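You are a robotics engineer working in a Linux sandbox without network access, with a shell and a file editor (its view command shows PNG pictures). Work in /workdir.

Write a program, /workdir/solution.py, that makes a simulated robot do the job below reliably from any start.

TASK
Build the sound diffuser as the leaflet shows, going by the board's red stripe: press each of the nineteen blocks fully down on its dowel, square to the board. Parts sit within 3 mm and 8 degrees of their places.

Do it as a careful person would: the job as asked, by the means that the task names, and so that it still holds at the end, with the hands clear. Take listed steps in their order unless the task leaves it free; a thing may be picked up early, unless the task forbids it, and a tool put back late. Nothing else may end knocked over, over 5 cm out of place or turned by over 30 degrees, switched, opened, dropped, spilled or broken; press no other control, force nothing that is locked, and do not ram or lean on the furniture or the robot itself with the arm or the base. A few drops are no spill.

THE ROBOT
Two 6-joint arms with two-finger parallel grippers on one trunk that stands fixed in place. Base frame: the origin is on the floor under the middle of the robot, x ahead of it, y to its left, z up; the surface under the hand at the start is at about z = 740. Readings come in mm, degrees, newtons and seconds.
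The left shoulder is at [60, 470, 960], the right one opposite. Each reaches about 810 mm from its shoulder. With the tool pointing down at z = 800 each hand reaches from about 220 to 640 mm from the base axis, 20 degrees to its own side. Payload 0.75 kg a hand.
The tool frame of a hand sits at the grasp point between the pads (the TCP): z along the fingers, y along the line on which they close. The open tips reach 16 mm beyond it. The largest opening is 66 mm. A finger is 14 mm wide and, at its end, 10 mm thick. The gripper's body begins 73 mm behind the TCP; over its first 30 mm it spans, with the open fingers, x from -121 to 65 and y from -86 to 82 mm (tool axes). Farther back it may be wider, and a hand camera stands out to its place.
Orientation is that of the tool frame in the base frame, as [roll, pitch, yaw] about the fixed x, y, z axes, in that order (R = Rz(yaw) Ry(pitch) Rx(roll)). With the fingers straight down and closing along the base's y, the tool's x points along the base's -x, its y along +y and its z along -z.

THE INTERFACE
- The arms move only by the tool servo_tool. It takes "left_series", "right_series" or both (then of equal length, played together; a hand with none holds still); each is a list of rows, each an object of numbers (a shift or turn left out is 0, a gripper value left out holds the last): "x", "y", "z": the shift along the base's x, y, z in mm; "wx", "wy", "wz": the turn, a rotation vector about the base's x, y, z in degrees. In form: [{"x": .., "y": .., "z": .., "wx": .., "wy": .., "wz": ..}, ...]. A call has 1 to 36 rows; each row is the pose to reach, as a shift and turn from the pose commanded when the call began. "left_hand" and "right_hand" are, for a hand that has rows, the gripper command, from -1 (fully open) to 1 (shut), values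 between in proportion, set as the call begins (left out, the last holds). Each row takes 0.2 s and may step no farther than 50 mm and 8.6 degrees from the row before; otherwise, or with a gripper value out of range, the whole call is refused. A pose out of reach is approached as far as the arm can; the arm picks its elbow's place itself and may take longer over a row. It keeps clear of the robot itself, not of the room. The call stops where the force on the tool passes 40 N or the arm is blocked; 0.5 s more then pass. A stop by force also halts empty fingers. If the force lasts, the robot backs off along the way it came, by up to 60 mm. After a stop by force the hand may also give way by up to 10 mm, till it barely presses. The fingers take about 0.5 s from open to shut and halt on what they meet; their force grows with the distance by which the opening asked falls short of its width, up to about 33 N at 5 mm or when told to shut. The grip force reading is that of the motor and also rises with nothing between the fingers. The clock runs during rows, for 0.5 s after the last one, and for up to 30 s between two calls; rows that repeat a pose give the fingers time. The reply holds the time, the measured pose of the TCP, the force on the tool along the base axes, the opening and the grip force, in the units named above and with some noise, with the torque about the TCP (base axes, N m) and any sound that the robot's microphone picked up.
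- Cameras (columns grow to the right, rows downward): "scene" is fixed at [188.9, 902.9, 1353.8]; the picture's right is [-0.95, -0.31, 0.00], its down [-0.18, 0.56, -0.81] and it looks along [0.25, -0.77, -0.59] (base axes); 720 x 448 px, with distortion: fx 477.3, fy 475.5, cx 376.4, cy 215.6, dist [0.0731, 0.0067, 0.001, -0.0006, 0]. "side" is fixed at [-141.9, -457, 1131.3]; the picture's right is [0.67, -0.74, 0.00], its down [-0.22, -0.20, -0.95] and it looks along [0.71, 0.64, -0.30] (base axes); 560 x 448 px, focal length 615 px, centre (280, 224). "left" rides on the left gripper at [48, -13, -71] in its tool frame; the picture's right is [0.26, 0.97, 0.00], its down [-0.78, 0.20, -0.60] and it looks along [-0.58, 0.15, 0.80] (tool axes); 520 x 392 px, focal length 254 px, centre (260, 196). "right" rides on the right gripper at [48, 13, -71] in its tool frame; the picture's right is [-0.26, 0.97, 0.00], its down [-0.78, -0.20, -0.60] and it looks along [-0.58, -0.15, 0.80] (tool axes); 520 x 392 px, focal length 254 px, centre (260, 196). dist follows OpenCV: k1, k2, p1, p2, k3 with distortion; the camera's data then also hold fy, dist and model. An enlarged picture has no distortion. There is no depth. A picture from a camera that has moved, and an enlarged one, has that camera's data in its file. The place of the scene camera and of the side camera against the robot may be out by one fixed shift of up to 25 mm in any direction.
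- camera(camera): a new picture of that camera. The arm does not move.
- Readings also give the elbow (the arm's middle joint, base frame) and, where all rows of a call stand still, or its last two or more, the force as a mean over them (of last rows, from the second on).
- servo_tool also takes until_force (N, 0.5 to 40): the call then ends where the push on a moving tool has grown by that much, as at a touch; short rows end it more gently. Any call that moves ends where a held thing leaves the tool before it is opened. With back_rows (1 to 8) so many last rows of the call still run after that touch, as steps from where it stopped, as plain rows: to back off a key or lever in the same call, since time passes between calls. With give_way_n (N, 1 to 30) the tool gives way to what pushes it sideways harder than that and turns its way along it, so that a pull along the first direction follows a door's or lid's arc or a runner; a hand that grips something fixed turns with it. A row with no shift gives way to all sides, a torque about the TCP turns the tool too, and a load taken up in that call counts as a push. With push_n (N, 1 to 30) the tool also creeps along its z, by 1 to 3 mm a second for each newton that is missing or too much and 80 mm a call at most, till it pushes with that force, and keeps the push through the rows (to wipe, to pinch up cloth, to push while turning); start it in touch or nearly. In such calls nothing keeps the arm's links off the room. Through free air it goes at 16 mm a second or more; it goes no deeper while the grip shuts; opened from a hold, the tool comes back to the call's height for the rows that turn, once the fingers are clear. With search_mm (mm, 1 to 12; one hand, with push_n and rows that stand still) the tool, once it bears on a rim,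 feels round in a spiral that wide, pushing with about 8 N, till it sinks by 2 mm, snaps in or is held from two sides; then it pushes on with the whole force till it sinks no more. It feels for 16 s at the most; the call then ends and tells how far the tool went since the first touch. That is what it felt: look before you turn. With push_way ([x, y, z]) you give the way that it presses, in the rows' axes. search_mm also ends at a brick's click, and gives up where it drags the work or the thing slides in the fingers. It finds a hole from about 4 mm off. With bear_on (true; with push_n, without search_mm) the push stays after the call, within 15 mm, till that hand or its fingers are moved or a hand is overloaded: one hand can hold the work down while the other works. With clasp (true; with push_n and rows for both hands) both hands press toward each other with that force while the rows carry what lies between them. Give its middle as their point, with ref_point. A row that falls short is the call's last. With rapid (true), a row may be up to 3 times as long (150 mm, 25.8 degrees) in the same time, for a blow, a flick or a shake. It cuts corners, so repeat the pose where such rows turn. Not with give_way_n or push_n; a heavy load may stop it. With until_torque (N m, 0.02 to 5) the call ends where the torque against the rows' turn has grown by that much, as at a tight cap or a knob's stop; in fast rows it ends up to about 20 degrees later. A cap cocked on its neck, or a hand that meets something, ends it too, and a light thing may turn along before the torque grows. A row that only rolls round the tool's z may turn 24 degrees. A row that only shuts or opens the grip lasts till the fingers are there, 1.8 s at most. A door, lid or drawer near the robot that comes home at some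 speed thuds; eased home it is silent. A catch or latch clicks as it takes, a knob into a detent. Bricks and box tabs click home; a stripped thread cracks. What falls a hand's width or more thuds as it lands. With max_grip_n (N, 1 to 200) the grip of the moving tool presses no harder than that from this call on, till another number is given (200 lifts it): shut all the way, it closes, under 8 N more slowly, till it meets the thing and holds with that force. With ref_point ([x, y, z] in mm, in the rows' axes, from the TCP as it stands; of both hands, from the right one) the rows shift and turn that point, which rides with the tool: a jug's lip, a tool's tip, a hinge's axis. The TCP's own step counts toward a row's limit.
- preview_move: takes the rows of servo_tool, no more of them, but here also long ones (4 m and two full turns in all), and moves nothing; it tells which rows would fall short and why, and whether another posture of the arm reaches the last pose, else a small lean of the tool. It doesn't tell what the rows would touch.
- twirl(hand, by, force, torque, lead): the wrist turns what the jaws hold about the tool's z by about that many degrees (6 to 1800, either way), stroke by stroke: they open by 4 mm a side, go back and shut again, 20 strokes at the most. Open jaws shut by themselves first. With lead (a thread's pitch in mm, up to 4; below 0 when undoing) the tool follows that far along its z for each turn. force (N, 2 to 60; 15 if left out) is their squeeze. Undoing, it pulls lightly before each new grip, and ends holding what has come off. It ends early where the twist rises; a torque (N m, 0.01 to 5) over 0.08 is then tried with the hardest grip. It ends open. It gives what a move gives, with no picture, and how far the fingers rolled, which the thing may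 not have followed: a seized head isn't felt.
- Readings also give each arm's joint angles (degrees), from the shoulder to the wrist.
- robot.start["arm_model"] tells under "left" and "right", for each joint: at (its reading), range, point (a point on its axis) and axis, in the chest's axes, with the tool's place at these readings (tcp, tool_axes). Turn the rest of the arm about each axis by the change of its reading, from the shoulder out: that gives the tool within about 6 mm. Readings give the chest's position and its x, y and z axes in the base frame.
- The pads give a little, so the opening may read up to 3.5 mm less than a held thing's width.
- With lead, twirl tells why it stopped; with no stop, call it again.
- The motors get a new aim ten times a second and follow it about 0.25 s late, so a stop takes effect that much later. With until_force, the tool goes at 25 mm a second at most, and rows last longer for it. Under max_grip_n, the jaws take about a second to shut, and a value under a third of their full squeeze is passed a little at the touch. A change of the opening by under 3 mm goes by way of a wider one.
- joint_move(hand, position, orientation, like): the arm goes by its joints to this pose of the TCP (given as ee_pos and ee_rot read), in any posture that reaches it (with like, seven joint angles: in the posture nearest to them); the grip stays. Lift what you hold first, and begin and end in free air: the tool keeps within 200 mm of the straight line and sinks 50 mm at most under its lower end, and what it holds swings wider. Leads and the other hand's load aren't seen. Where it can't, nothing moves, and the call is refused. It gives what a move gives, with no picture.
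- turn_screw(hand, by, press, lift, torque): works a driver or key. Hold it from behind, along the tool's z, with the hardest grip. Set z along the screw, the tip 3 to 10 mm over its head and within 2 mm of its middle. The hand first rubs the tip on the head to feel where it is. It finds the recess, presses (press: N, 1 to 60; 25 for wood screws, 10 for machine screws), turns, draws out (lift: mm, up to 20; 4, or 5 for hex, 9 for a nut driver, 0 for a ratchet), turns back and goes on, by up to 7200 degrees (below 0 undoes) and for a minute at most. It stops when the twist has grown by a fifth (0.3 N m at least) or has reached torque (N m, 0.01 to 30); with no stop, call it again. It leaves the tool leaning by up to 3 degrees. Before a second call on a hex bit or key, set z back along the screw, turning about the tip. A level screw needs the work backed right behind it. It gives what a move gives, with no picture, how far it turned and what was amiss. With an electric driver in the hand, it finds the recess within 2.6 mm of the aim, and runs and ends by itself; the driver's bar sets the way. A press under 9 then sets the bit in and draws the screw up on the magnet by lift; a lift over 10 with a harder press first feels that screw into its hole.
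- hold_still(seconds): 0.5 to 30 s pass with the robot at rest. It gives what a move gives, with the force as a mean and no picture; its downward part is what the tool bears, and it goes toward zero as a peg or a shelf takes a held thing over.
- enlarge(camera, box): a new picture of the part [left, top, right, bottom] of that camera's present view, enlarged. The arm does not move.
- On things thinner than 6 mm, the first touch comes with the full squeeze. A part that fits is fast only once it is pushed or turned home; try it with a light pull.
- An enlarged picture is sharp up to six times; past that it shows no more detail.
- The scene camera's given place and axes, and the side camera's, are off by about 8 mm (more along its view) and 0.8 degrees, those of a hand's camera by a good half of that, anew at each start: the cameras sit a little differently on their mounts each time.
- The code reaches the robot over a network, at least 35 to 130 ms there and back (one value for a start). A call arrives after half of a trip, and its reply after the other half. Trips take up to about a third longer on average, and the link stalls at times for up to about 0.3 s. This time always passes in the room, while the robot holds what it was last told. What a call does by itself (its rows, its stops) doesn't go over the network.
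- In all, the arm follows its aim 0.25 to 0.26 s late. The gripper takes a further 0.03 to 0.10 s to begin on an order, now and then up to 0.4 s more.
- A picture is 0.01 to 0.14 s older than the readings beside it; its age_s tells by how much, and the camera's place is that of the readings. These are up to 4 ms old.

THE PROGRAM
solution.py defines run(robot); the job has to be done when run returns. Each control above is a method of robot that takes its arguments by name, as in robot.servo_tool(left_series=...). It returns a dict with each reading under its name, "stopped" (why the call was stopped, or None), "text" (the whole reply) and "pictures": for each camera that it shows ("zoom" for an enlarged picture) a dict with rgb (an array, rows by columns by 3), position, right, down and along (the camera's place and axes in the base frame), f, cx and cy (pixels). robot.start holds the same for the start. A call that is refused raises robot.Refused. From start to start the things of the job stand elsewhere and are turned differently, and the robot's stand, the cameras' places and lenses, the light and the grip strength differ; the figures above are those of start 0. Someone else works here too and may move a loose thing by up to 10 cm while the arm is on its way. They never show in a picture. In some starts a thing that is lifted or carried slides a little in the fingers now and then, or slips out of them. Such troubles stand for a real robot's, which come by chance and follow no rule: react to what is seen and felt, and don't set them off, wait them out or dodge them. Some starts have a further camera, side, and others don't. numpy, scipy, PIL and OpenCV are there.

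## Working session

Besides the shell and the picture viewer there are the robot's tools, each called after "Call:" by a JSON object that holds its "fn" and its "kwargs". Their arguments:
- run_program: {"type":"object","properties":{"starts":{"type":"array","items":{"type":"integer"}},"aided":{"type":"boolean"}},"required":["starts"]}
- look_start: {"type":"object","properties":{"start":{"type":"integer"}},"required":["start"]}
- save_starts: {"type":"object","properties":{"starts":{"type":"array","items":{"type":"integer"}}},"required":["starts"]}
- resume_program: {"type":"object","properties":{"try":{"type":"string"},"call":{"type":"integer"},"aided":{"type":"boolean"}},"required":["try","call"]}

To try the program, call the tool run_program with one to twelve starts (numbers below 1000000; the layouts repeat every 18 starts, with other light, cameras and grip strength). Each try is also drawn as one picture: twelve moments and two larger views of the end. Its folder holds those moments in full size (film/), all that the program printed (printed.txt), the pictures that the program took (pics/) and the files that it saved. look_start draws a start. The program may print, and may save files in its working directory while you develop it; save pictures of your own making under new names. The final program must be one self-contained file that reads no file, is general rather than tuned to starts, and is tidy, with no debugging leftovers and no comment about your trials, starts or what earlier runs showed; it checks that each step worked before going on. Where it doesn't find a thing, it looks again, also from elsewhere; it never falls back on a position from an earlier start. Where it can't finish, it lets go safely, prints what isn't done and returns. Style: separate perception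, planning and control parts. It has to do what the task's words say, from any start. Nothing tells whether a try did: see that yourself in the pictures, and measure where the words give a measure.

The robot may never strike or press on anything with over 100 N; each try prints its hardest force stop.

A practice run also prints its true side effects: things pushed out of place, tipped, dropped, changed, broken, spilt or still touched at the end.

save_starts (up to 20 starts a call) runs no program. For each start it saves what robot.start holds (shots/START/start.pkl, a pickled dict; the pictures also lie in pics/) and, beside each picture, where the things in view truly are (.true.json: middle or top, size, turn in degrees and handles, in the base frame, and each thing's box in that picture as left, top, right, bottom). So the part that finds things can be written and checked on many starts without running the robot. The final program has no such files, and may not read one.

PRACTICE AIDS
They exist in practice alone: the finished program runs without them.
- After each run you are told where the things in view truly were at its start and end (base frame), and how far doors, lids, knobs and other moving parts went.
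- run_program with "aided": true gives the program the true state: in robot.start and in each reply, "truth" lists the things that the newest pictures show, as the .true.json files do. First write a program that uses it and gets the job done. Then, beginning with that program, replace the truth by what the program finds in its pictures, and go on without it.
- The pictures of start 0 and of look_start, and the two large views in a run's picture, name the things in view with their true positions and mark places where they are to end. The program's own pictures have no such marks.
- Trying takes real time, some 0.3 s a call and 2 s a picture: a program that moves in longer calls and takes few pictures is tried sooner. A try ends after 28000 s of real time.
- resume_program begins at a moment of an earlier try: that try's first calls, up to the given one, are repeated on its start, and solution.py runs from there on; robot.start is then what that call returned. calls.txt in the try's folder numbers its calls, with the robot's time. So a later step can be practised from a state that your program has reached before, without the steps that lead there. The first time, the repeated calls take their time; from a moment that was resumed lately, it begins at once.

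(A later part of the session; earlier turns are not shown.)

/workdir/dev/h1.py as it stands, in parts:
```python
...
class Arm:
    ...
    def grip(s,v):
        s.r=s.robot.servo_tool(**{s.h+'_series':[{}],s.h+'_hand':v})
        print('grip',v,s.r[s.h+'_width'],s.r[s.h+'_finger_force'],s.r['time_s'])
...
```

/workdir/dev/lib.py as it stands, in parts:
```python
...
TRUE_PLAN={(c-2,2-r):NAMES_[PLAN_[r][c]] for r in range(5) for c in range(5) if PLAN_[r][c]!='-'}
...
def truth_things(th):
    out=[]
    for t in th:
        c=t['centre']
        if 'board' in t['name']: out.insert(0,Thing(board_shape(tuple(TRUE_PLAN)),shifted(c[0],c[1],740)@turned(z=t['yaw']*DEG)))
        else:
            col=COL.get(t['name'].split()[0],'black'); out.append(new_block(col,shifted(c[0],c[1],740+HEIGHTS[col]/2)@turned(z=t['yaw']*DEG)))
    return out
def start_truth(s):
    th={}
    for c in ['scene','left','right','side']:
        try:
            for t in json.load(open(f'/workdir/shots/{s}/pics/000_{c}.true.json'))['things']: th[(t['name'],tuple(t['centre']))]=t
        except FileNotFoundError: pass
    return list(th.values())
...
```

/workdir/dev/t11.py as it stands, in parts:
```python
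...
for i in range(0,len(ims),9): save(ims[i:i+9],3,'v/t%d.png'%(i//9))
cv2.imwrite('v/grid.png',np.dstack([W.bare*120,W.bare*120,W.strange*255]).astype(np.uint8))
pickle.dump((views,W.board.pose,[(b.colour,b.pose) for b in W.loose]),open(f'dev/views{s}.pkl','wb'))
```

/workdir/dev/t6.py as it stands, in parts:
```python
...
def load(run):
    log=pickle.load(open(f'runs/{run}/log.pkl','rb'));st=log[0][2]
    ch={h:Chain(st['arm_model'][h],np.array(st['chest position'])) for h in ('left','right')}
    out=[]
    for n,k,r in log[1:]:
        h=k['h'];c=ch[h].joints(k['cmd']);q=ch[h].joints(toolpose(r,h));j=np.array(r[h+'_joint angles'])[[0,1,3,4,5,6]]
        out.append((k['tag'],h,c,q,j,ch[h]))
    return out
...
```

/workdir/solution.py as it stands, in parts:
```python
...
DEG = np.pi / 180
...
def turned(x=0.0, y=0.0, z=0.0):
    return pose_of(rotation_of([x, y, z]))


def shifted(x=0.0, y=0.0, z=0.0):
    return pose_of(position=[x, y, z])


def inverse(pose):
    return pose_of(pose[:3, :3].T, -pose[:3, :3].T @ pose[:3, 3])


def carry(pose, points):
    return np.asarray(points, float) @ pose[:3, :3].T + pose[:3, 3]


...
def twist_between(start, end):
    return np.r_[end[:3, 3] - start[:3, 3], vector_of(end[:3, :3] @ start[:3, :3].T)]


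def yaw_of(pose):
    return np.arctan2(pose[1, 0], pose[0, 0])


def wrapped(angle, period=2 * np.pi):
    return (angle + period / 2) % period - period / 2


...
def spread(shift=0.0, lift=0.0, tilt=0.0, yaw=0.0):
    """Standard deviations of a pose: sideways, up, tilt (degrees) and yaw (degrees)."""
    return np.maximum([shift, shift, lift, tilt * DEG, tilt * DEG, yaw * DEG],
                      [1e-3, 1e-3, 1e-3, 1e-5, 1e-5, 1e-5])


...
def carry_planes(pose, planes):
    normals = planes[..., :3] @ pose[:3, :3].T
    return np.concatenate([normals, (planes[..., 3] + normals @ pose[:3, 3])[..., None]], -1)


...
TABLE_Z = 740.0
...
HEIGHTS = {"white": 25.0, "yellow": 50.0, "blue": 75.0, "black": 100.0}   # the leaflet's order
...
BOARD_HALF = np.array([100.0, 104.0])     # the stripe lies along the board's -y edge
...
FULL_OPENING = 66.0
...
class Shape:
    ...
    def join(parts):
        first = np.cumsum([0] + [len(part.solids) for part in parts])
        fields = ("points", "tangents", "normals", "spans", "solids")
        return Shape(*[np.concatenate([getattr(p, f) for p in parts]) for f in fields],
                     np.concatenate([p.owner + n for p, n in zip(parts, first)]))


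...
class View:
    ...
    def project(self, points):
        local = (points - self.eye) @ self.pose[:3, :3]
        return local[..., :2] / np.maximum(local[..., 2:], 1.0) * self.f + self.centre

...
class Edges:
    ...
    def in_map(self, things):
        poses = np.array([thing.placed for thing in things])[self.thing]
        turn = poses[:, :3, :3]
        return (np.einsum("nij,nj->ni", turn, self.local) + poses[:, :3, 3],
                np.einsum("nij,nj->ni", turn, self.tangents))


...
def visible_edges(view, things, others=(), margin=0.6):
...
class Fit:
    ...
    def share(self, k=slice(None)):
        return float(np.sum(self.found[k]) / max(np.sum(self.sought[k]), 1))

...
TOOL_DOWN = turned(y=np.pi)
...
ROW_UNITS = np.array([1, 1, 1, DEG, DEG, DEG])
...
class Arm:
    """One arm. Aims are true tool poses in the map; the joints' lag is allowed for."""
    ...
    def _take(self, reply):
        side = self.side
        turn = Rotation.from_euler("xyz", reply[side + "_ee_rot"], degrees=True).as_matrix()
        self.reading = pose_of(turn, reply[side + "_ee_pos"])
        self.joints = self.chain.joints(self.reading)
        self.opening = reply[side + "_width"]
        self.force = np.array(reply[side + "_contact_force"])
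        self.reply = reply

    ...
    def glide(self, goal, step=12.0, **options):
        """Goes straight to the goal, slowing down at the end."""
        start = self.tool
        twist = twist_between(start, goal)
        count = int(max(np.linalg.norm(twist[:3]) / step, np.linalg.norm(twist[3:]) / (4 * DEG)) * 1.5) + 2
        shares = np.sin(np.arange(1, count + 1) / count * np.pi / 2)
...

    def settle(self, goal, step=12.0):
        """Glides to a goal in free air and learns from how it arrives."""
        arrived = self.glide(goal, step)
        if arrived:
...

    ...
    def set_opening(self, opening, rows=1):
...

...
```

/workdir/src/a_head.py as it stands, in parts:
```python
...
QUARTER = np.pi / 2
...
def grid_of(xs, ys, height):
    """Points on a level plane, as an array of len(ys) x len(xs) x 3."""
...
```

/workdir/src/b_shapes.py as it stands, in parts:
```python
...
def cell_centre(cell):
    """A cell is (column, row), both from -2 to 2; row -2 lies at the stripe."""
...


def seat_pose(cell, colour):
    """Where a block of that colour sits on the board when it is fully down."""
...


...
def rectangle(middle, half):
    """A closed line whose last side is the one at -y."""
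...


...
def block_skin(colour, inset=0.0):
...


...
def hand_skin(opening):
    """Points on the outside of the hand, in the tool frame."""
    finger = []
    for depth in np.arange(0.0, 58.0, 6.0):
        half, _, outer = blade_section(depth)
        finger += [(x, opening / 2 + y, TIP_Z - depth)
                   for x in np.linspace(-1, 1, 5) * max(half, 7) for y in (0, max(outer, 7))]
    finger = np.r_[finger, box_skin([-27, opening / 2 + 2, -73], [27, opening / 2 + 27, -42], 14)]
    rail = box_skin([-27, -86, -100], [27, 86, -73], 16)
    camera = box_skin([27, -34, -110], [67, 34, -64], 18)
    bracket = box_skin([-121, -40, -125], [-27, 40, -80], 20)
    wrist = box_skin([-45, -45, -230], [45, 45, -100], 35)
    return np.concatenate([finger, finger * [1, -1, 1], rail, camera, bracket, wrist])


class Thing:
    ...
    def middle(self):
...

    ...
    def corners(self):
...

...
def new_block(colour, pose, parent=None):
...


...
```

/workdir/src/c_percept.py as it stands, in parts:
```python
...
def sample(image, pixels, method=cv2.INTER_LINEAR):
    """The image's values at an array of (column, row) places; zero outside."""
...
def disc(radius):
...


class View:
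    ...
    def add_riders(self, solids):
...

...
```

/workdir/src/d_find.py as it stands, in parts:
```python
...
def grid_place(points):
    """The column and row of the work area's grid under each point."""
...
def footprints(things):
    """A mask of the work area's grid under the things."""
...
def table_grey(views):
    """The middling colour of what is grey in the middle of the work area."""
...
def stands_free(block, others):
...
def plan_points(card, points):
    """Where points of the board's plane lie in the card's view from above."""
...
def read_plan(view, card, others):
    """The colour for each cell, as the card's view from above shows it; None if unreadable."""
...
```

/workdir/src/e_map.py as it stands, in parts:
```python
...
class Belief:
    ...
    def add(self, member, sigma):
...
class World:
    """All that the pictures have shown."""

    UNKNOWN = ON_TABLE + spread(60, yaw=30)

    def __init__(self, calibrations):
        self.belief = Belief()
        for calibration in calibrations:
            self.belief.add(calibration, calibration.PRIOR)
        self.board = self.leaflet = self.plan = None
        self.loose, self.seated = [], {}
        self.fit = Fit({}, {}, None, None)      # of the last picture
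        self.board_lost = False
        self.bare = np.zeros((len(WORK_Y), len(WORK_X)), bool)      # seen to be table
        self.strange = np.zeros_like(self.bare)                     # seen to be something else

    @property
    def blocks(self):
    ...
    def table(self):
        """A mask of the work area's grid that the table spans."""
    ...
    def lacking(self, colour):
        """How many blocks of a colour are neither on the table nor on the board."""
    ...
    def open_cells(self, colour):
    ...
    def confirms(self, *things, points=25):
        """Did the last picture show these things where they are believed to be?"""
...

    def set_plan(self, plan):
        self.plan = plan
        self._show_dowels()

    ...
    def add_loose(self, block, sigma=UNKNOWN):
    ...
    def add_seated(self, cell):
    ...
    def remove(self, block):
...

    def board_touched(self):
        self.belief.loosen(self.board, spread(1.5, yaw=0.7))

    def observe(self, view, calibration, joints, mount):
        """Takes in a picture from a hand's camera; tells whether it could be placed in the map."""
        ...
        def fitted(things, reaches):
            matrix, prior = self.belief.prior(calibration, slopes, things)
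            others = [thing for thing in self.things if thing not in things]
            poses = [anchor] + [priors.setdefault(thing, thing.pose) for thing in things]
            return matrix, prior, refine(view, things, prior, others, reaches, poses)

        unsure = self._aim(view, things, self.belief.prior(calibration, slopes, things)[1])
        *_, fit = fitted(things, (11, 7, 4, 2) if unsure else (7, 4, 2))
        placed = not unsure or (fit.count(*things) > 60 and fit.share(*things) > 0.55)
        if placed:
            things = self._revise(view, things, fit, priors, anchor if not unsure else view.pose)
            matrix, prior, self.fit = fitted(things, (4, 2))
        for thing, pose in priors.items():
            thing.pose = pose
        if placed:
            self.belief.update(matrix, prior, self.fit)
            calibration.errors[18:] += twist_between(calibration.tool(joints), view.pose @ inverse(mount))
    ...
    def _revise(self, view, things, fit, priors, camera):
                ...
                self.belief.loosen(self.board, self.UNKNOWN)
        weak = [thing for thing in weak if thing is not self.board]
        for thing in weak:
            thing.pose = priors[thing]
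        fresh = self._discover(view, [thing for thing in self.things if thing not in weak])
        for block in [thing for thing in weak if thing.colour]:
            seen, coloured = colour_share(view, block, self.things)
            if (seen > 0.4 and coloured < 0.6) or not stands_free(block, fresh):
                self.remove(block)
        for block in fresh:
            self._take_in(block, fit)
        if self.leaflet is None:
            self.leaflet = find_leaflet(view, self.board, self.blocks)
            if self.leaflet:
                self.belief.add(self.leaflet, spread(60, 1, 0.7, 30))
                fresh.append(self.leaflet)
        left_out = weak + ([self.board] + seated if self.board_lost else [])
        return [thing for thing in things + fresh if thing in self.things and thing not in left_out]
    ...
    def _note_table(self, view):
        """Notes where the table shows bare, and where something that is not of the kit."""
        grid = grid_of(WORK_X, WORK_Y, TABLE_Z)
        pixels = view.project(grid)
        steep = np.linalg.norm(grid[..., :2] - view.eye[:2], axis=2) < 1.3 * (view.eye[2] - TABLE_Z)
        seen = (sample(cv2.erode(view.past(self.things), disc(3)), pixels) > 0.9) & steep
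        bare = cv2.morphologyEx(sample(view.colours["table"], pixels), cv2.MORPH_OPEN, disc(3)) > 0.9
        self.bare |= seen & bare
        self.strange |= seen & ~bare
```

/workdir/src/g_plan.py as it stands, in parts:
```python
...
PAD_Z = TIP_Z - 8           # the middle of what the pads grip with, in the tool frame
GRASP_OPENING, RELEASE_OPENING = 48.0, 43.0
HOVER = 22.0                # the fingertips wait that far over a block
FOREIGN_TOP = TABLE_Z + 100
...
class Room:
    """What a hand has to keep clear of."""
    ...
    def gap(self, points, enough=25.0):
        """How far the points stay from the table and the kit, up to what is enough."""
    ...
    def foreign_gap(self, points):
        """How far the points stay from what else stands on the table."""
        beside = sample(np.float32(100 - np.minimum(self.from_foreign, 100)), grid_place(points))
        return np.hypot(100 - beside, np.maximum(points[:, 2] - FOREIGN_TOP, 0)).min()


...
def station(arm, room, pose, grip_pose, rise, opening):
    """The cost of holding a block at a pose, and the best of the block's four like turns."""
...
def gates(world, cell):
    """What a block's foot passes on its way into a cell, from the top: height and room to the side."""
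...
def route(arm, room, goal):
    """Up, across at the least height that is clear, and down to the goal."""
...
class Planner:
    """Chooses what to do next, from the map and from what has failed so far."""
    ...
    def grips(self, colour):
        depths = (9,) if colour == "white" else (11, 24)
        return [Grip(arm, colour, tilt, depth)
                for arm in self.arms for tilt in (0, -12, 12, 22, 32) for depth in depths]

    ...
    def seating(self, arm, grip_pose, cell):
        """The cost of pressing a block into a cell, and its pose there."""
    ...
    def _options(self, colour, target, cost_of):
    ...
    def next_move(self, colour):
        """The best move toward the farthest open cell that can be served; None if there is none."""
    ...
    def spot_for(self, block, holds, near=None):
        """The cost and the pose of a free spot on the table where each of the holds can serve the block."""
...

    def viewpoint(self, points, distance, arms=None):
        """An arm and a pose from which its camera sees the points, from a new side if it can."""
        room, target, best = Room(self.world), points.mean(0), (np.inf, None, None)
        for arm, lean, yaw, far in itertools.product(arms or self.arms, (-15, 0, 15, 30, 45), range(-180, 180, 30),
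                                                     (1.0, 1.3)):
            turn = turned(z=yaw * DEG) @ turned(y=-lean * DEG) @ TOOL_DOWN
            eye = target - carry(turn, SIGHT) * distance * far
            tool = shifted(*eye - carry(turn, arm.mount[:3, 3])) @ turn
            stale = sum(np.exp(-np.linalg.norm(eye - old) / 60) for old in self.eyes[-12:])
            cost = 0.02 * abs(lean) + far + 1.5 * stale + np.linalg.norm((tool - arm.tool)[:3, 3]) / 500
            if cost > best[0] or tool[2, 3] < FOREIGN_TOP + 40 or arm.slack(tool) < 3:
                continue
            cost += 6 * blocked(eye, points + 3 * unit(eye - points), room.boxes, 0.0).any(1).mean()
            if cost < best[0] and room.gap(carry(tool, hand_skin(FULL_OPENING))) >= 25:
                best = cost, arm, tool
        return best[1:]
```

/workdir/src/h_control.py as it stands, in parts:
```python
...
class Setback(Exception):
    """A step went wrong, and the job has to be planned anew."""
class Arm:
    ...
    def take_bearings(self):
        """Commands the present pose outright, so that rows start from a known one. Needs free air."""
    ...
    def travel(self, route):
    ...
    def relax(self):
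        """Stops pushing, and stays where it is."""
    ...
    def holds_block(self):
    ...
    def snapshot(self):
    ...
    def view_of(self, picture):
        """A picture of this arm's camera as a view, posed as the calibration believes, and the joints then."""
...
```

```bash
cd /workdir && cat > src/j_job.py <<'EOF'


# ======================================================================================
# The job: looking
# ======================================================================================

# Tool poses that together overlook all the table in reach: x, y, z, yaw and outward lean (degrees)
SURVEY = {
    "left": [(300, 200, 1060, 0, 0), (400, 200, 1040, 0, 15), (420, 120, 1000, -80, 0), (300, 20, 1020, 0, 0),
             (420, 330, 1000, 80, 0), (400, 430, 1030, 0, 15), (290, 450, 1040, 20, 0)],
    "right": [(300, -40, 1020, 0, 0), (400, -120, 1020, 0, 15), (420, -120, 1000, -70, 0), (300, -200, 1020, 0, 0)],
}
PARKS = {"left": (300, 450, 1000, 0, 0), "right": (300, -400, 1020, 0, 0)}


class GiveUp(Exception):
    """The job cannot be finished."""


def tool_pose(x, y, z, yaw, lean):
    return shifted(x, y, z) @ turned(z=yaw * DEG) @ turned(y=-lean * DEG) @ TOOL_DOWN


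class Scout:
    """Moves the hands about in free air, and keeps the map up to date."""

    def __init__(self, robot):
        self.robot = robot
        self.arms = [Arm(robot, side) for side in ("left", "right")]
        self.world = World([arm.calibration for arm in self.arms])
        self.planner = Planner(self.world, self.arms)
        self.readings = Counter()       # of the leaflet
        self.parked = set()

    def park(self, arm):
        if arm not in self.parked:
            arm.travel(route(arm, Room(self.world), tool_pose(*PARKS[arm.side])))
            self.parked.add(arm)

    def go(self, arm, goal):
        """Takes a hand to a pose, with the other one out of the way."""
        for other in self.arms:
            if other is not arm:
                self.park(other)
        self.parked.discard(arm)
        arm.travel(route(arm, Room(self.world), goal))

    def look(self, arm):
        """Takes a picture into the map; tells whether it could be placed there."""
        view, joints = arm.view_of(arm.snapshot())
        if arm.load:
            if fit_load(view, arm.mount, arm.load, self.world.blocks) < 0.55:
                raise Setback("the block does not show in the fingers as it should")
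            view.add_riders(carry_planes(inverse(arm.mount), arm.load.solids))
        return self._observe(arm, view, joints)

    def _observe(self, arm, view, joints):
        world = self.world
        if not world.observe(view, arm.calibration, joints, arm.mount):
            return False
        self.planner.eyes.append(view.eye)
        if world.leaflet and not world.plan:
            plan = read_plan(view, world.leaflet, world.blocks)
            if plan:
                self.readings[tuple(plan.items())] += 1
                if self.readings[tuple(plan.items())] > max(1, self.readings.total() / 2):
                    world.set_plan(plan)
        return True

    def look_at(self, points, distance, arms=None):
        arm, tool = self.planner.viewpoint(np.reshape(points, (-1, 3)), distance, arms)
        if arm is None:
            return False
        self.go(arm, tool)
        return self.look(arm)

    def survey(self, arm):
        """Calibrates an arm and its camera on pictures of the whole table; looks again till they tell."""
        pictures, pending = [self.robot.start["pictures"][arm.side]], []
        arm.set_opening(FULL_OPENING)
        for offset in ((0, 0, 0, 0, 0), (-20, 60, 10, 15, 8), (-10, -60, -20, -15, -8)):
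            for place in SURVEY[arm.side]:
                self.go(arm, tool_pose(*np.add(place, offset)))
                pending.append(arm.snapshot())
                pictures.append(pending[-1])
            arm.mount, merit = calibrate_mount(pictures, arm.nominal_mount, arm.opening)
            if merit < 0.9:
                continue
            arm.grey = table_grey([arm.view_of(picture)[0] for picture in pictures])
            count = len(pending)
            for _ in range(2):
                pending = [picture for picture in pending if not self._observe(arm, *arm.view_of(picture))]
            if len(pending) <= count - 2:
                return
        raise GiveUp(f"the {arm.side} camera could not be set on the board")

    def read_leaflet(self):
        world = self.world
        for _ in range(10):
            if world.plan:
                return
            if world.leaflet:
                self.look_at(plan_points(world.leaflet, rectangle(0, BOARD_HALF)[:4]), 230)
            else:
                self.look_at(world.board.middle + [190, -60, 60], 330)
        raise GiveUp("the leaflet could not be read")

    def seek(self, colours, looks):
        """Looks where the table has not shown yet, till no block of these colours is lacking."""
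        searched = []
        while any(self.world.lacking(colour) > 0 for colour in colours) and len(searched) < looks:
            searched.append(self.planner.blind_spot(searched))
            self.look_at(searched[-1] + grid_of((-20, 20), (-20, 20), 30), 230)

    def find_board_again(self):
        for _ in range(5):
            self.look_at(self.world.board.corners[1::2], 280)
            if self.world.confirms_board():
                return
        raise GiveUp("the board is not to be found")


# ======================================================================================
# The job: handling the blocks
# ======================================================================================

PUSHES = (5.0, 10.0, 15.0, 20.0)    # N
FULLY_DOWN, ON_DOWEL, SQUARE = 1.5, 3.0, 4 * DEG


def seat_error(board, pose, cell, colour):
    """How far a block lies beside its seat, above it, and turned from it."""
    local = inverse(board.pose @ seat_pose(cell, colour)) @ pose
    return np.linalg.norm(local[:2, 3]), local[2, 3], abs(wrapped(yaw_of(local), QUARTER))


def sits_well(board, pose, cell, colour):
    return np.less(seat_error(board, pose, cell, colour), (ON_DOWEL, FULLY_DOWN, SQUARE)).all()


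class Builder:
    """Takes the blocks from the table and presses them onto the board, colour by colour."""

    MOST_SETBACKS = 30

    def __init__(self, scout):
        self.scout, self.world, self.planner = scout, scout.world, scout.planner
        self.setbacks = 0

    def build(self):
        for arm in self.scout.arms:
            arm.take_bearings()
        for arm in self.scout.arms:
            self.scout.survey(arm)
        self.scout.read_leaflet()
        self.scout.seek(HEIGHTS, 10)
        for colour in HEIGHTS:
            while self.world.open_cells(colour):
                self._attempt(self._advance, colour)

    def _attempt(self, step, *arguments):
        try:
            step(*arguments)
        except Setback as setback:
            print("Trying again:", setback)
            self.setbacks += 1
            if self.setbacks > self.MOST_SETBACKS:
                raise GiveUp("too many steps went wrong") from setback
            self._attempt(self.free_hands)

    def _advance(self, colour):
        """Makes one move with a block of this colour."""
        self.scout.seek([colour], 6)
        move = self.planner.next_move(colour)
        if move is None:
            raise GiveUp(f"no {colour} block can be brought to its dowel")
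        blame = move.block
        try:
            self.pick(move.grip, move.block)
            if move.cell is None:
                self.put_down(move.grip.arm, move.spot)
            else:
                blame = move.cell
                self.seat(move.grip.arm, move.cell)
        except Setback:
            self.planner.failures[blame, move.grip] += 1
            raise

    def pick(self, grip, block):
        """Comes over a block, makes sure by sight that it stands there, and grips it."""
        arm = grip.arm

        def grasp():
            pose = self.planner.grasp(grip, block)[1] if block in self.world.blocks else None
            if pose is None:
                raise Setback(f"a {block.colour} block is not free to take where it stood")
            return pose @ grip.pose

        arm.set_opening(GRASP_OPENING)
        hover = shifted(z=grip.hover)
        for _ in range(4):
            self.scout.go(arm, hover @ grasp())
            self.scout.look(arm)
            tool = grasp()
            twist = twist_between(arm.tool, hover @ tool)
            if self.world.confirms(block) and np.linalg.norm(twist[:3]) < 8 and np.linalg.norm(twist[3:]) < 8 * DEG:
                break
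        else:
            self.world.lose(block)
            raise Setback(f"a {block.colour} block does not show where it stood")
        arm.settle(shifted(z=grip.hover - HOVER + 6) @ tool, 1.5)
        arm.settle(tool, 1.5, tries=2)
        if np.linalg.norm(arm.miss(tool)) > 4:
            raise Setback("the fingers did not get down round the block")
        arm.set_opening(0)
        if not arm.holds_block():
            raise Setback("the fingers did not close on the block")
        self.world.remove(block)
        arm.load = new_block(block.colour, inverse(grip.pose))

    def _check_load(self, arm):
        if not arm.holds_block():
            raise Setback("the block has left the fingers")

    def seat(self, arm, cell):
        """Lowers the held block past its neighbours onto its dowel, presses it down and lets go."""
        world, colour = self.world, arm.load.colour
        turn = self.planner.seating(arm, inverse(arm.load.pose), cell)[1]
        if turn is None:
            raise Setback("the hand has no room at the dowel")
        seat = inverse(world.board.pose) @ turn
        levels = gates(world, cell)

        def aim(height, aside=(0, 0)):
            return world.board.pose @ shifted(*aside, height) @ seat @ inverse(arm.load.pose)

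        for _ in range(3):
            self._line_up(arm, lambda: aim(levels[0][0] + 6, levels[0][1]))
            if self._lower(arm, aim, levels) and self._press(arm, aim, cell):
                break
            world.board_touched()
            arm.glide(shifted(z=arm.miss(aim(levels[0][0] + 12))[2] * -1) @ arm.tool)
        else:
            raise Setback(f"a {colour} block would not go down on its dowel")
        world.board_touched()
        self._let_go(arm, RELEASE_OPENING)
        world.add_seated(cell)
        self.scout.look(arm)

    def _line_up(self, arm, goal):
        """Brings the held block to a pose over the board, till a picture confirms it."""
        foot = np.linalg.norm(carry(arm.load.pose, [0, 0, -HEIGHTS[arm.load.colour] / 2]))
        self.scout.go(arm, shifted(z=12) @ goal())
        for attempt in range(5):
            self._check_load(arm)
            self.scout.look(arm)
            if not self.world.confirms_board():
                raise Setback("the board does not show where it lay")
            miss = np.linalg.norm(arm.miss(goal(), foot)[:2])
            if attempt and miss < 2:
                return
            if miss > 12:
                self.scout.go(arm, shifted(z=12) @ goal())
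            arm.settle(goal(), 1.0, foot)
        raise Setback("the block could not be lined up with its dowel")

    @staticmethod
    def _lower(arm, aim, levels):
        """Lowers the held block past each neighbour's top and the dowel's; tells whether it got by."""
        foot = np.linalg.norm(carry(arm.load.pose, [0, 0, -HEIGHTS[arm.load.colour] / 2]))
        for height, aside in levels:
            arm.settle(aim(height + 5, aside), 0.8, foot)
            for _ in range(2):
                arm.glide(aim(height - 6, aside), 4)
                if arm.miss(aim(height))[2] < -3:
                    break
            else:
                return False
        return True

    def _press(self, arm, aim, cell):
        """Presses harder and harder till the block snaps home, or is seen to be fully down."""
        arm.heard = ""
        for push in PUSHES:
            arm.glide(aim(-1), 3, push)
            if "snap" in arm.heard:
                break
        arm.relax()
        self._check_load(arm)
        if "snap" in arm.heard:
            return True
        self.scout.look(arm)
        return sits_well(self.world.board, arm.tool @ arm.load.pose, cell, arm.load.colour)

    def _let_go(self, arm, opening):
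        """Opens the fingers and lifts them clear of the block."""
        block = new_block(arm.load.colour, arm.tool @ arm.load.pose)
        arm.relax()
        arm.set_opening(opening)
        arm.load = None
        tips = carry(arm.tool, hand_skin(opening))[:, 2].min()
        arm.glide(shifted(z=block.corners[:, 2].max() + HOVER - tips) @ arm.tool)
        return block

    def put_down(self, arm, spot):
        """Stands the held block on a spot of the table."""
        colour = arm.load.colour

        def aim(height):
            pose = station(arm, Room(self.world), spot, inverse(arm.load.pose), 20, GRASP_OPENING)[1]
            if pose is None or Room(self.world).gap(carry(shifted(z=10) @ pose, block_skin(colour))) < 8:
                raise Setback("the spot on the table is not free")
            return shifted(z=height) @ pose @ inverse(arm.load.pose)

        self.scout.go(arm, aim(20))
        self._check_load(arm)
        self.scout.look(arm)
        arm.settle(aim(6), 2.0)
        arm.glide(aim(-1), 3, 2.0)
        self._check_load(arm)
        pose = self._let_go(arm, GRASP_OPENING).pose
        block = new_block(colour, shifted(*pose[:2, 3], spot[2, 3]) @ turned(z=yaw_of(pose)))
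        self.world.add_loose(block, ON_TABLE + spread(2, yaw=3))
        self.scout.look(arm)

    def free_hands(self):
        """Sets down what a hand still holds, and leaves the hands open."""
        for arm in self.scout.arms:
            if arm.load and not arm.holds_block():
                self.world.forget_near(arm.tool[:3, 3])
                arm.load = None
            if arm.load:
                spot = self.planner.spot_for(arm.load, [(arm, inverse(arm.load.pose))], arm.tool[:3, 3])[1]
                if spot is None:
                    raise GiveUp("there is no spot to set a block down")
                self.put_down(arm, spot)
            elif arm.opening < RELEASE_OPENING - 2:
                arm.set_opening(RELEASE_OPENING)
        if self.world.board_lost:
            self.scout.find_board_again()

    def leave(self):
        """Takes the hands away."""
        self.free_hands()
        for arm in self.scout.arms:
            self.scout.park(arm)


def run(robot):
    builder = Builder(Scout(robot))
    try:
        builder.build()
    except GiveUp as reason:
        print("Not done:", reason)
    builder.leave()
EOF
python3 - <<'EOF'
def sub(fn,a,b,n=1):
    s=open(fn).read(); assert s.count(a)>=1,(fn,a); open(fn,'w').write(s.replace(a,b))
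sub('src/e_map.py','''    def set_plan(self, plan):''','''    def confirms_board(self):
        return self.confirms(self.board, *self.seated.values(), points=40)

    def set_plan(self, plan):''')
sub('src/e_map.py','''    def board_touched(self):''','''    def lose(self, block):
        """A block is not where it was."""
        self.remove(block)
        self.forget_near(block.middle)

    def forget_near(self, place):
        """Something may now lie near this place, so the table there has to be seen again."""
        self.stale |= np.linalg.norm(grid_of(WORK_X, WORK_Y, 0)[..., :2] - place[:2], axis=2) < 130

    def board_touched(self):''')
sub('src/e_map.py','''# seen to be something else
''','''# seen to be something else
        self.stale = np.zeros_like(self.bare)                       # not seen since a block went missing
''')
sub('src/e_map.py','''                self.remove(block)
        for block in fresh:''','''                self.lose(block)
        for block in fresh:''')
sub('src/e_map.py','''        self.strange |= seen & ~bare
''','''        self.strange |= seen & ~bare
        self.stale &= ~(seen & bare)
''')
sub('src/e_map.py','fit.count(*things) > 60 and fit.share(*things) > 0.55','fit.count(*things) > 120 and fit.share(*things) > 0.65')
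sub('src/g_plan.py','''    def viewpoint(self''','''    def blind_spot(self, searched):
        """The place on the table where a block is most likely to have been overlooked."""
        world, grid = self.world, grid_of(WORK_X, WORK_Y, TABLE_Z)
        unseen = (~world.bare | world.stale) & (world.table > cv2.dilate(footprints(world.things), disc(3)))
        reach = np.min([np.linalg.norm((grid - arm.chain.shoulder)[..., :2], axis=2) for arm in self.arms], 0)
        score = cv2.blur(np.float32(unseen & (reach < 680)) * (1 + 2 * world.stale), (15, 15)) + 1e-3 * world.table
        score = score * np.exp(-np.linalg.norm(grid - world.board.middle, axis=2) / 400)
        for place in searched:
            score *= 1 - 0.9 * np.exp(-(np.linalg.norm(grid - place, axis=2) / 90) ** 2)
        return grid.reshape(-1, 3)[score.argmax()]

    def viewpoint(self''')
EOF
cat > dev/hooks.py <<'EOF'


# ---- development hooks ----
import pickle as _pickle, time as _time, traceback as _tb
np.set_printoptions(precision=2,suppress=True,linewidth=200)
class Rec:
    def __init__(s,robot):
        s._r=robot; s.start=robot.start; s.Refused=robot.Refused; s.log=[('start',{},robot.start)]; s.t=0
    def __getattr__(s,n):
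        f=getattr(s._r,n)
        def g(**k):
            r=f(**k); s.t=r.get('time_s',s.t); q=dict(r)
            if 'pictures' in q: q['pictures']={c:dict(p,rgb=cv2.imencode('.png',p['rgb'])[1]) for c,p in q['pictures'].items()}
            s.log.append((n,k,q)); return r
        return g
    def save(s):
        _pickle.dump(s.log,open('log.pkl','wb'))
_R=[None];_OUT=['']
def _say(*a): print('[%d %.0fs]'%(len(_R[0].log)-1,_R[0].t),*a)
def _draw(view,things,im,col,others=()):
    if things:
        e=visible_edges(view,things,others)
        if len(e.thing):
            for p in view.project(e.in_map(things)[0]):
                x,y=np.round(p).astype(int); im[y,x]=col
_obs=Scout._observe
def _observe(self,arm,view,joints):
    W=self.world;P=view.pose;t=_time.process_time();ok=_obs(self,arm,view,joints);n=len(_R[0].log)-1
    im=view.rgb.astype(np.uint8);_draw(view,W.things,im,(0,255,0))
    if arm.load:
        Q,r=view.pose,view.riders;view.pose=arm.mount;view.riders=r[:-1];_draw(view,[arm.load],im,(255,0,255));view.pose,view.riders=Q,r
    _observe.n+=1
    cv2.putText(im,str(n),(4,385),0,.6,(255,255,0),2)
    cv2.imwrite(_OUT[0]+'look%04d_%03d.jpg'%(n,_observe.n),im[...,::-1],[1,92])
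    _say(' look',arm.side[0],int(ok),twist_between(P,view.pose)/ROW_UNITS,W.fit.count(*W.things),'%.2f'%W.fit.share(*W.things),[W.lacking(c) for c in HEIGHTS],'LOST'*int(W.board_lost),'%.1fs'%(_time.process_time()-t))
    return ok
_observe.n=0;Scout._observe=_observe
_fl=fit_load
def fit_load(view,mount,load,others):
    p=load.pose;s=_fl(view,mount,load,others);_say(' load',twist_between(p,load.pose)/ROW_UNITS,'%.2f'%s);return s
_cm=calibrate_mount
def calibrate_mount(p,nominal,o):
    m,s=_cm(p,nominal,o);_say('mount',twist_between(nominal,m)/ROW_UNITS,s);return m,s
_nm=Planner.next_move
def _next(self,colour):
    t=_time.process_time();m=_nm(self,colour)
    _say('MOVE',colour,m and (round(m.cost,1),m.block.middle.round(),m.grip.arm.side,m.grip.tilt,m.grip.depth,m.cell,None if m.spot is None else m.spot[:2,3]),'%.1fs'%(_time.process_time()-t));return m
Planner.next_move=_next
_gl=Arm.glide
def _glide(self,goal,step=8.0,push=0.0):
    try: _gl(self,goal,step,push)
    finally: _say('  glide z%.1f'%goal[2,3],push or '',twist_between(goal,self.tool)/ROW_UNITS,np.array(_R[0].log[-1][2][self.side+'_contact_force']),self.heard)
Arm.glide=_glide
_seat=Builder.seat
def _seat2(self,arm,cell,*a):
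    _seat(self,arm,cell,*a);W=self.world
    if cell in W.seated: _say('SEATED',cell,np.array(seat_error(W.board,W.seated[cell].placed,cell,W.plan[cell]))/[1,1,DEG])
Builder.seat=_seat2
_init=Scout.__init__;_S=[None]
def _init2(self,robot): _init(self,robot);_S[0]=self
Scout.__init__=_init2
_run=run
def run(robot):
    _R[0]=robot=robot if hasattr(type(robot),'replay') else Rec(robot);t=_time.time()
    try: _run(robot)
    except Exception: print(_tb.format_exc())
    finally: robot.save()
    W=_S[0].world
    E=np.array([seat_error(W.board,b.placed,c,b.colour) for c,b in W.seated.items()]+[(0,0,0)])
    _say('END seated',len(W.seated),'worst',np.abs(E).max(0)/[1,1,DEG],'real %.0fs cpu %.0fs'%(_time.time()-t,_time.process_time()))
    cv2.imwrite(_OUT[0]+'grid.png',np.dstack([W.bare*120,W.bare*120+footprints(W.things)*100,W.foreign*255]).astype(np.uint8))
    if not _OUT[0]: print('\n'*3000)
EOF
cat > dev/mk.sh <<'EOF'
#!/bin/sh
cd /workdir
if [ "$1" = final ]; then cat src/[a-z]_*.py > solution.py; else cat src/[a-z]_*.py dev/hooks.py > solution.py; fi
python3 -c "import ast;ast.parse(open('solution.py').read())" && wc -l solution.py
EOF
chmod +x dev/mk.sh; dev/mk.sh
cat > dev/t13.py <<'EOF'
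# dry run of the planner on the true layouts
exec(open('dev/lib.py').read())
class Fake:
    def __init__(s,r): s.start=r
for s in map(int,sys.argv[1:]):
    sc=Scout(Fake(pickle.load(open(f'shots/{s}/start.pkl','rb'))));W=sc.world;P=sc.planner
    th=truth_things(start_truth(s));W.board=th[0];W.belief.add(W.board,spread());W.set_plan(TRUE_PLAN)
    for t in th[1:]: W.add_loose(t)
    for k in range(W.lacking('black')): W.add_loose(new_block('black',shifted(480+70*(k%2),W.board.middle[1]+(-1)**(k//2)*160,790)))
    W.loose=[b for b in W.loose if stands_free(b,[o for o in W.loose if o is not b and o.colour!='black'])]
    W.bare[:,(WORK_X>min(t.middle[0] for t in th[1:])-35)&(WORK_X<600)]=True
    out=[];t0=time.time();tm=0
    for c in HEIGHTS:
        while W.open_cells(c) and any(b.colour==c for b in W.loose):
            t=time.time();m=P.next_move(c);tm=max(tm,time.time()-t)
            if m is None: out.append('FAIL'+c);break
            W.remove(m.block)
            if m.cell: W.add_seated(m.cell)
            else: W.add_loose(new_block(c,m.spot))
            out.append('%s%s%d%s(%d)'%(c[:2],m.grip.arm.side[0].upper(),m.grip.tilt,'' if m.cell else '>',m.cost))
            if len(out)>40: break
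    print(s,'%.0fs max %.1f'%(time.time()-t0,tm),' '.join(out))
EOF
python3 dev/t13.py 0 8 & python3 dev/t13.py 3 15; wait
```

```text
2121 solution.py
0 29s max 2.3 whL0(17) whL0(20) whL0(28) whL12(44) whR0>(33) whL0(4) yeL0(2) yeL0(3) yeL0(8) yeL0(3) yeR0>(30) yeL0(2) blL0(1) blL0(3) blL22(18) blR12>(32) blL0(1) blR22>(48) blL0(3) blL0(3) blL0(2) blL12(10) blL22(24)
8 30s max 2.7 whL12(28) whL12(27) whL12(36) whR0>(45) whL0(18) FAILwhite yeL0(8) yeL0(8) yeL0(4) yeR0>(30) yeL0(2) FAILyellow blL12(11) blL12(7) blR0>(34) blL0(5) blR12>(32) blL0(1) blR32>(71) blL0(2) blL32(39) blL22(19) blL32(38)
3 32s max 2.6 whL0(19) whL0(19) whL12(28) whR12(28) whR0>(32) whL0(5) yeL0(3) yeL0(3) yeL0(12) yeL12(11) yeR0>(30) yeL0(4) blL0(3) blL0(2) blL12(14) blR0>(27) blL0(3) blR0>(28) blL0(4) blL0(3) blL0(3) blR22(21) blR32>(65) blL0(6)
15 34s max 2.8 whR0(23) whL0(19) whL12(28) whR0(21) whR0>(34) whL0(9) yeL22(22) yeL0(3) yeL0(11) yeL22(24) yeR0>(29) yeL0(5) blL0(6) blL0(1) blR0>(29) blL0(5) blR0>(29) blL0(5) FAILblue blR12(14) blL12(8) blL0(3) blR22>(47) blL0(8)/workdir/src/g_plan.py:22: RuntimeWarning: overflow encountered in multiply
  self.from_foreign = cv2.distanceTransform((~world.foreign).astype(np.uint8), cv2.DIST_L2, 3) * STEP
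/workdir/src/g_plan.py:22: RuntimeWarning: overflow encountered in multiply
  self.from_foreign = cv2.distanceTransform((~world.foreign).astype(np.uint8), cv2.DIST_L2, 3) * STEP
```

```bash
cd /workdir && python3 - <<'EOF'
def sub(fn,a,b,n=1):
    s=open(fn).read(); assert s.count(a)>=1,(fn,a); open(fn,'w').write(s.replace(a,b))
sub('src/b_shapes.py','for y in (0, max(outer, 7))]','for y in (0, max(outer, 9.5))]')
sub('src/g_plan.py','GRASP_OPENING, RELEASE_OPENING = 48.0, 43.0','GRASP_OPENING, RELEASE_OPENING = 48.0, 40.0')
sub('src/g_plan.py','''        self.from_foreign = cv2.distanceTransform((~world.foreign).astype(np.uint8), cv2.DIST_L2, 3) * STEP
''','''        cells = cv2.distanceTransform((~world.foreign).astype(np.uint8), cv2.DIST_L2, 3)
        self.nearness = np.maximum(20 - cells, 0) * STEP
''')
sub('src/g_plan.py','''        beside = sample(np.float32(100 - np.minimum(self.from_foreign, 100)), grid_place(points))
        return np.hypot(100 - beside, np.maximum(points[:, 2] - FOREIGN_TOP, 0)).min()''','''        beside = 20 * STEP - sample(self.nearness, grid_place(points))
        return np.hypot(beside, np.maximum(points[:, 2] - FOREIGN_TOP, 0)).min()''')
sub('dev/t13.py',"            if m is None: out.append('FAIL'+c);break","""            if m is None:
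                out.append('FAIL'+c);f=lambda d:[(g.arm.side[0],g.tilt,g.depth,int(x)) for g,x in d.items()]
                for b in W.loose:
                    if b.colour==c: print(c,b.middle,f(P._options(c,b,lambda g:P.grasp(g,b))))
                for cell in W.open_cells(c): print(cell,carry(W.board.pose,[*cell_centre(cell),0]),f(P._options(c,cell,lambda g:P.seating(g.arm,g.pose,cell))))
                break""")
EOF
python3 dev/t13.py 8 & python3 dev/t13.py 15; wait
```

```text
white [446.  303.  752.5] []
(-2, -1) [466.06 200.59 740.  ] [('l', 0, 9, 2), ('l', -12, 9, 5), ('l', 12, 9, 6), ('l', 22, 9, 9), ('l', 32, 9, 13)]
yellow [425. -39. 765.] [('l', 22, 11, 20), ('l', 22, 24, 20), ('l', 32, 11, 5), ('l', 32, 24, 7), ('r', 22, 11, 29)]
(2, 2) [583.84  64.48 740.  ] []
8 30s max 2.7 whL12(33) whL12(32) whL12(41) whR0>(50) whL0(23) FAILwhite yeL0(8) yeL0(8) yeL0(4) yeR0>(30) yeL0(2) FAILyellow blL12(11) blL12(7) blR0>(34) blL0(5) blR12>(32) blL0(1) blR32>(82) blL0(2) blL32(40) blL22(19) blL32(38)
blue [515.  -71.  777.5] []
(0, -2) [337.09  77.56 740.  ] [('l', 0, 11, 1), ('l', 0, 24, 1), ('l', -12, 11, 2), ('l', -12, 24, 2), ('l', 12, 11, 2), ('l', 12, 24, 2), ('l', 22, 11, 4), ('l', 22, 24, 4), ('l', 32, 11, 5), ('l', 32, 24, 5), ('r', -12, 11, 19), ('r', 12, 11, 15), ('r', 22, 11, 14), ('r', 32, 11, 8), ('r', 32, 24, 7)]
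15 31s max 2.0 whR0(28) whL0(24) whL12(33) whR0(26) whR0>(34) whL0(9) yeL22(22) yeL0(3) yeL0(11) yeL22(24) yeR0>(29) yeL0(5) blL0(6) blL0(1) blR0>(29) blL0(5) blR0>(29) blL0(5) FAILblue blR12(14) blL12(8) blL0(3) blR22>(47) blL0(8)
```

```bash
cd /workdir && sed -i 's/for tilt in (0, -12, 12, 22, 32) for depth/for tilt in (0, -12, 12, 22, 32, 40) for depth/' src/g_plan.py && dev/mk.sh
```

```text
2122 solution.py
```

Call:
{"fn": "run_program", "kwargs": {"starts": [0], "aided": true}}

```text
start 0: the program ran to its end; ended at 1301 s after 671 calls; force stops 0; side effects: none; picture: runs/009_start0/film.png
truly, at the start (base frame, mm): diffuser board middle [442.0, 228.0, 755.0], turned -93.0 degrees; short diffuser block middle [422.0, 369.0, 752.0], turned -99.0 degrees; short diffuser block middle [323.0, 63.0, 752.0], turned -135.0 degrees; short diffuser block middle [361.0, 381.0, 752.0], turned -91.0 degrees; short diffuser block middle [383.0, -144.0, 752.0], turned -81.0 degrees; short diffuser block middle [395.0, 1.0, 752.0], turned -37.0 degrees; medium diffuser block middle [427.0, 571.0, 765.0], turned 107.0 degrees; medium diffuser block middle [417.0, 467.0, 765.0], turned 119.0 degrees; medium diffuser block middle [508.0, -196.0, 765.0], turned -124.0 degrees; medium diffuser block middle [328.0, 447.0, 765.0], turned -87.0 degrees; medium diffuser block middle [403.0, 64.0, 765.0], turned -117.0 degrees; long diffuser block middle [414.0, -69.0, 777.0], turned 15.0 degrees; long diffuser block middle [481.0, 16.0, 777.0], turned 171.0 degrees; long diffuser block middle [545.0, 536.0, 777.0], turned -62.0 degrees; long diffuser block middle [490.0, -57.0, 777.0], turned -75.0 degrees; long diffuser block middle [487.0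, 450.0, 777.0], turned -89.0 degrees
truly, at the end (base frame, mm): diffuser board middle [440.0, 232.0, 755.0], turned -94.0 degrees; short diffuser block middle [440.0, 159.0, 771.0], turned -94.0 degrees; short diffuser block middle [480.0, 229.0, 771.0], turned -93.0 degrees; short diffuser block middle [519.0, 262.0, 771.0], turned 176.0 degrees; short diffuser block middle [413.0, 305.0, 771.0], turned -94.0 degrees; short diffuser block middle [370.0, 200.0, 770.0], turned -93.0 degrees; medium diffuser block middle [512.0, 155.0, 783.0], turned 87.0 degrees; medium diffuser block middle [408.0, 234.0, 783.0], turned 86.0 degrees; medium diffuser block middle [377.0, 308.0, 783.0], turned 176.0 degrees; medium diffuser block middle [442.0, 195.0, 783.0], turned 176.0 degrees; medium diffuser block middle [483.0, 265.0, 783.0], turned 176.0 degrees; long diffuser block middle [447.0, 267.0, 796.0], turned 86.0 degrees; long diffuser block middle [404.0, 162.0, 796.0], turned 176.0 degrees; long diffuser block middle [478.0, 193.0, 796.0], turned -94.0 degrees; long diffuser block middle [373.0, 236.0, 796.0], turned -4.0 degrees; long diffuser block middle [521.0, 298.0, 796.0], turned -94.0 degrees
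```

```bash
cd /workdir && grep -v '^$' runs/009_start0/printed.txt | grep -v 'glide\|look\|load' | cut -c1-170; grep -v '^$' runs/009_start0/printed.txt | awk '/MOVE/{n++} n==17' | cut -c1-170
```

```text
[18 40s] mount [-8.43  4.61  3.77  0.56 -0.41  0.36] 0.98
[28 79s] mount [-2.04 -1.48 -0.39 -0.19 -0.36  0.01] 1.0
[28 79s] MOVE white (np.float64(22.2), array([327.,  62., 753.]), 'left', 0, 9, (-1, 2), None) 1.1s
Trying again: the board does not show where it lay
[46 133s] MOVE white (np.float64(30.6), array([367., 380., 753.]), 'left', -12, 9, (-1, 2), None) 1.5s
Trying again: the board does not show where it lay
[65 175s] MOVE white (np.float64(33.8), array([380., 510., 753.]), 'left', 12, 9, (-1, 2), None) 1.0s
[90 227s] SEATED (-1, 2) [0.07 1.12 0.56]
[90 227s] MOVE white (np.float64(34.0), array([428., 368., 753.]), 'left', 0, 9, (2, 0), None) 0.8s
[111 261s] SEATED (2, 0) [0.15 1.53 0.17]
[111 261s] MOVE white (np.float64(37.7), array([611., 299., 753.]), 'left', -12, 9, (0, 1), None) 0.7s
[134 303s] SEATED (0, 1) [0.03 1.73 0.27]
[134 303s] MOVE white (np.float64(43.5), array([399.,  -1., 752.]), 'left', -12, 9, (1, -2), None) 0.5s
[155 341s] SEATED (1, -2) [0.33 1.33 0.36]
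[155 341s] MOVE white (np.float64(45.5), array([ 386., -146.,  753.]), 'right', 0, 9, None, array([330., -50.])) 2.7s
Trying again: a white block does not show where it stood
[171 383s] MOVE white (np.float64(33.5), array([ 386., -147.,  753.]), 'right', 0, 9, None, array([340.,  30.])) 0.4s
[185 410s] MOVE white (np.float64(4.0), array([339.,  28., 753.]), 'left', 0, 9, (-2, -1), None) 0.4s
[208 457s] SEATED (-2, -1) [0.14 1.63 0.24]
[208 457s] MOVE yellow (np.float64(2.0), array([434., 572., 765.]), 'left', 0, 11, (2, 2), None) 1.9s
[232 499s] SEATED (2, 2) [0.09 0.9  0.36]
[232 499s] MOVE yellow (np.float64(3.2), array([335., 448., 765.]), 'left', 0, 11, (1, 0), None) 1.8s
[253 539s] SEATED (1, 0) [0.13 1.08 0.05]
[257 549s] MOVE yellow (np.float64(11.7), array([408.,  62., 765.]), 'left', 0, 11, (-1, 1), None) 1.3s
[279 595s] SEATED (-1, 1) [0.08 0.7  0.16]
[279 595s] MOVE yellow (np.float64(3.3), array([423., 461., 765.]), 'left', 0, 11, (0, -1), None) 1.1s
[303 638s] SEATED (0, -1) [0.07 1.46 0.04]
[303 638s] MOVE yellow (np.float64(31.3), array([ 512., -200.,  765.]), 'right', 0, 11, None, array([350.,  40.])) 0.9s
[321 686s] MOVE yellow (np.float64(2.3), array([350.,  41., 765.]), 'left', 0, 11, (-2, -2), None) 0.7s
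[349 741s] SEATED (-2, -2) [0.17 1.34 0.34]
[349 741s] MOVE blue (np.float64(1.9), array([553., 536., 777.]), 'left', 0, 24, (1, 1), None) 2.0s
[378 792s] SEATED (1, 1) [0.46 0.54 0.14]
[378 792s] MOVE blue (np.float64(3.2), array([495., 450., 777.]), 'left', 0, 11, (-2, 2), None) 1.6s
[400 831s] SEATED (-2, 2) [0.19 0.19 0.19]
[400 831s] MOVE blue (np.float64(18.9), array([486.,  13., 777.]), 'left', 22, 24, (2, -1), None) 1.3s
[428 876s] SEATED (2, -1) [0.51 1.44 0.61]
[428 876s] MOVE blue (np.float64(20.1), array([418., -73., 777.]), 'left', 22, 24, (-1, 0), None) 1.5s
[460 928s] SEATED (-1, 0) [0.39 1.39 0.18]
[460 928s] MOVE blue (np.float64(35.9), array([494., -61., 777.]), 'right', 12, 11, None, array([360.,  80.])) 0.7s
[475 961s] MOVE blue (np.float64(1.7), array([361.,  80., 778.]), 'left', 0, 24, (0, -2), None) 0.8s
[507 1022s] SEATED (0, -2) [0.45 1.08 0.04]
[507 1022s] MOVE black (np.float64(4.0), array([493., 383., 790.]), 'left', 0, 24, (2, 1), None) 2.5s
[544 1080s] SEATED (2, 1) [0.35 0.52 0.18]
[544 1080s] MOVE black (np.float64(4.5), array([559., 375., 790.]), 'left', 0, 24, (0, 2), None) 2.0s
[573 1133s] SEATED (0, 2) [0.14 0.62 0.25]
[573 1133s] MOVE black (np.float64(4.2), array([587., 450., 790.]), 'left', 0, 24, (1, -1), None) 1.1s
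[605 1188s] SEATED (1, -1) [0.33 0.82 0.06]
[605 1188s] MOVE black (np.float64(35.6), array([545.,  21., 790.]), 'left', 32, 24, (-2, 0), None) 0.8s
[670 1292s] SEATED (-2, 0) [0.33 1.22 0.37]
[671 1301s] END seated 19 worst [0.65 1.22 1.77] real 1004s cpu 167s
[378 792s] MOVE blue (np.float64(3.2), array([495., 450., 777.]), 'left', 0, 11, (-2, 2), None) 1.6s
[381 801s]  look l 1 [-0.11  0.95  0.29 -0.22 -0.11  0.14] 301 0.88 [0, 0, 0, 0]  0.5s
[382 803s]   glide z836.9  [ 0.86 -0.06  1.34 -0.37 -0.24  0.07] [1.2 0.6 4.5] snap
[383 805s]   glide z811.9  [ 0.27  0.13  1.78 -0.28 -0.24  0.06] [2.4 0.2 3.3] snap
[386 811s]  load [0.61 0.13 1.07 0.09 0.14 0.12] 0.97
[386 811s]  look l 1 [ 0.62 -0.82  0.3   0.14  0.17 -0.11] 302 0.94 [0, 0, 1, 0]  0.9s
[387 814s]   glide z886.6  [-0.   -0.25  0.81  0.07 -0.    0.03] [1.4 0.2 3.3] snap
[388 814s]  load [-0.03 -0.03  0.09  0.07  0.01  0.03] 0.95
[388 814s]  look l 1 [ 0.02  0.02 -0.18  0.03  0.    0.  ] 286 0.94 [0, 0, 1, 0]  0.8s
[389 816s]   glide z885.7  [ 0.05 -0.37  0.34  0.02  0.01 -0.02] [ 4.2 -0.9 -0.3] snap
[390 818s]   glide z874.7  [ 1.16  0.66 -0.58  0.03  0.01 -0.12] [ 2.1 -1.5  2.7] snap
[391 819s]   glide z860.7  [ 0.18 -0.62  0.12 -0.08 -0.08 -0.03] [ 2.2 -1.   4.1] snap
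[392 821s]   glide z849.7  [ 0.68 -0.82  0.4  -0.09 -0.08 -0.04] [ 1.9 -1.1  2.3] snap
[393 822s]   glide z848.7  [ 0.04 -0.13  0.19  0.02  0.02 -0.04] [ 0.8 -0.2  3.4] snap
[394 824s]   glide z837.7  [ 0.64 -0.53  0.38 -0.09 -0.08 -0.04] [-0.2 -0.1  2.8] snap
[395 825s]   glide z829.7 5.0 [ 0.35 -0.23  1.68 -0.11 -0.27 -0.05] [ 0.7 -0.4 12.7] snap
[399 831s]   glide z871.3  [ 0.39 -0.28  1.54  0.01 -0.    0.02] [ 4.5 -1.  -4.7] snap
[400 831s]  look l 1 [ 0.25  0.22 -0.04 -0.01 -0.03 -0.  ] 364 0.93 [0, 0, 0, 0]  0.8s
[400 831s] SEATED (-2, 2) [0.19 0.19 0.19]
```

View /workdir/runs/009_start0/film.png

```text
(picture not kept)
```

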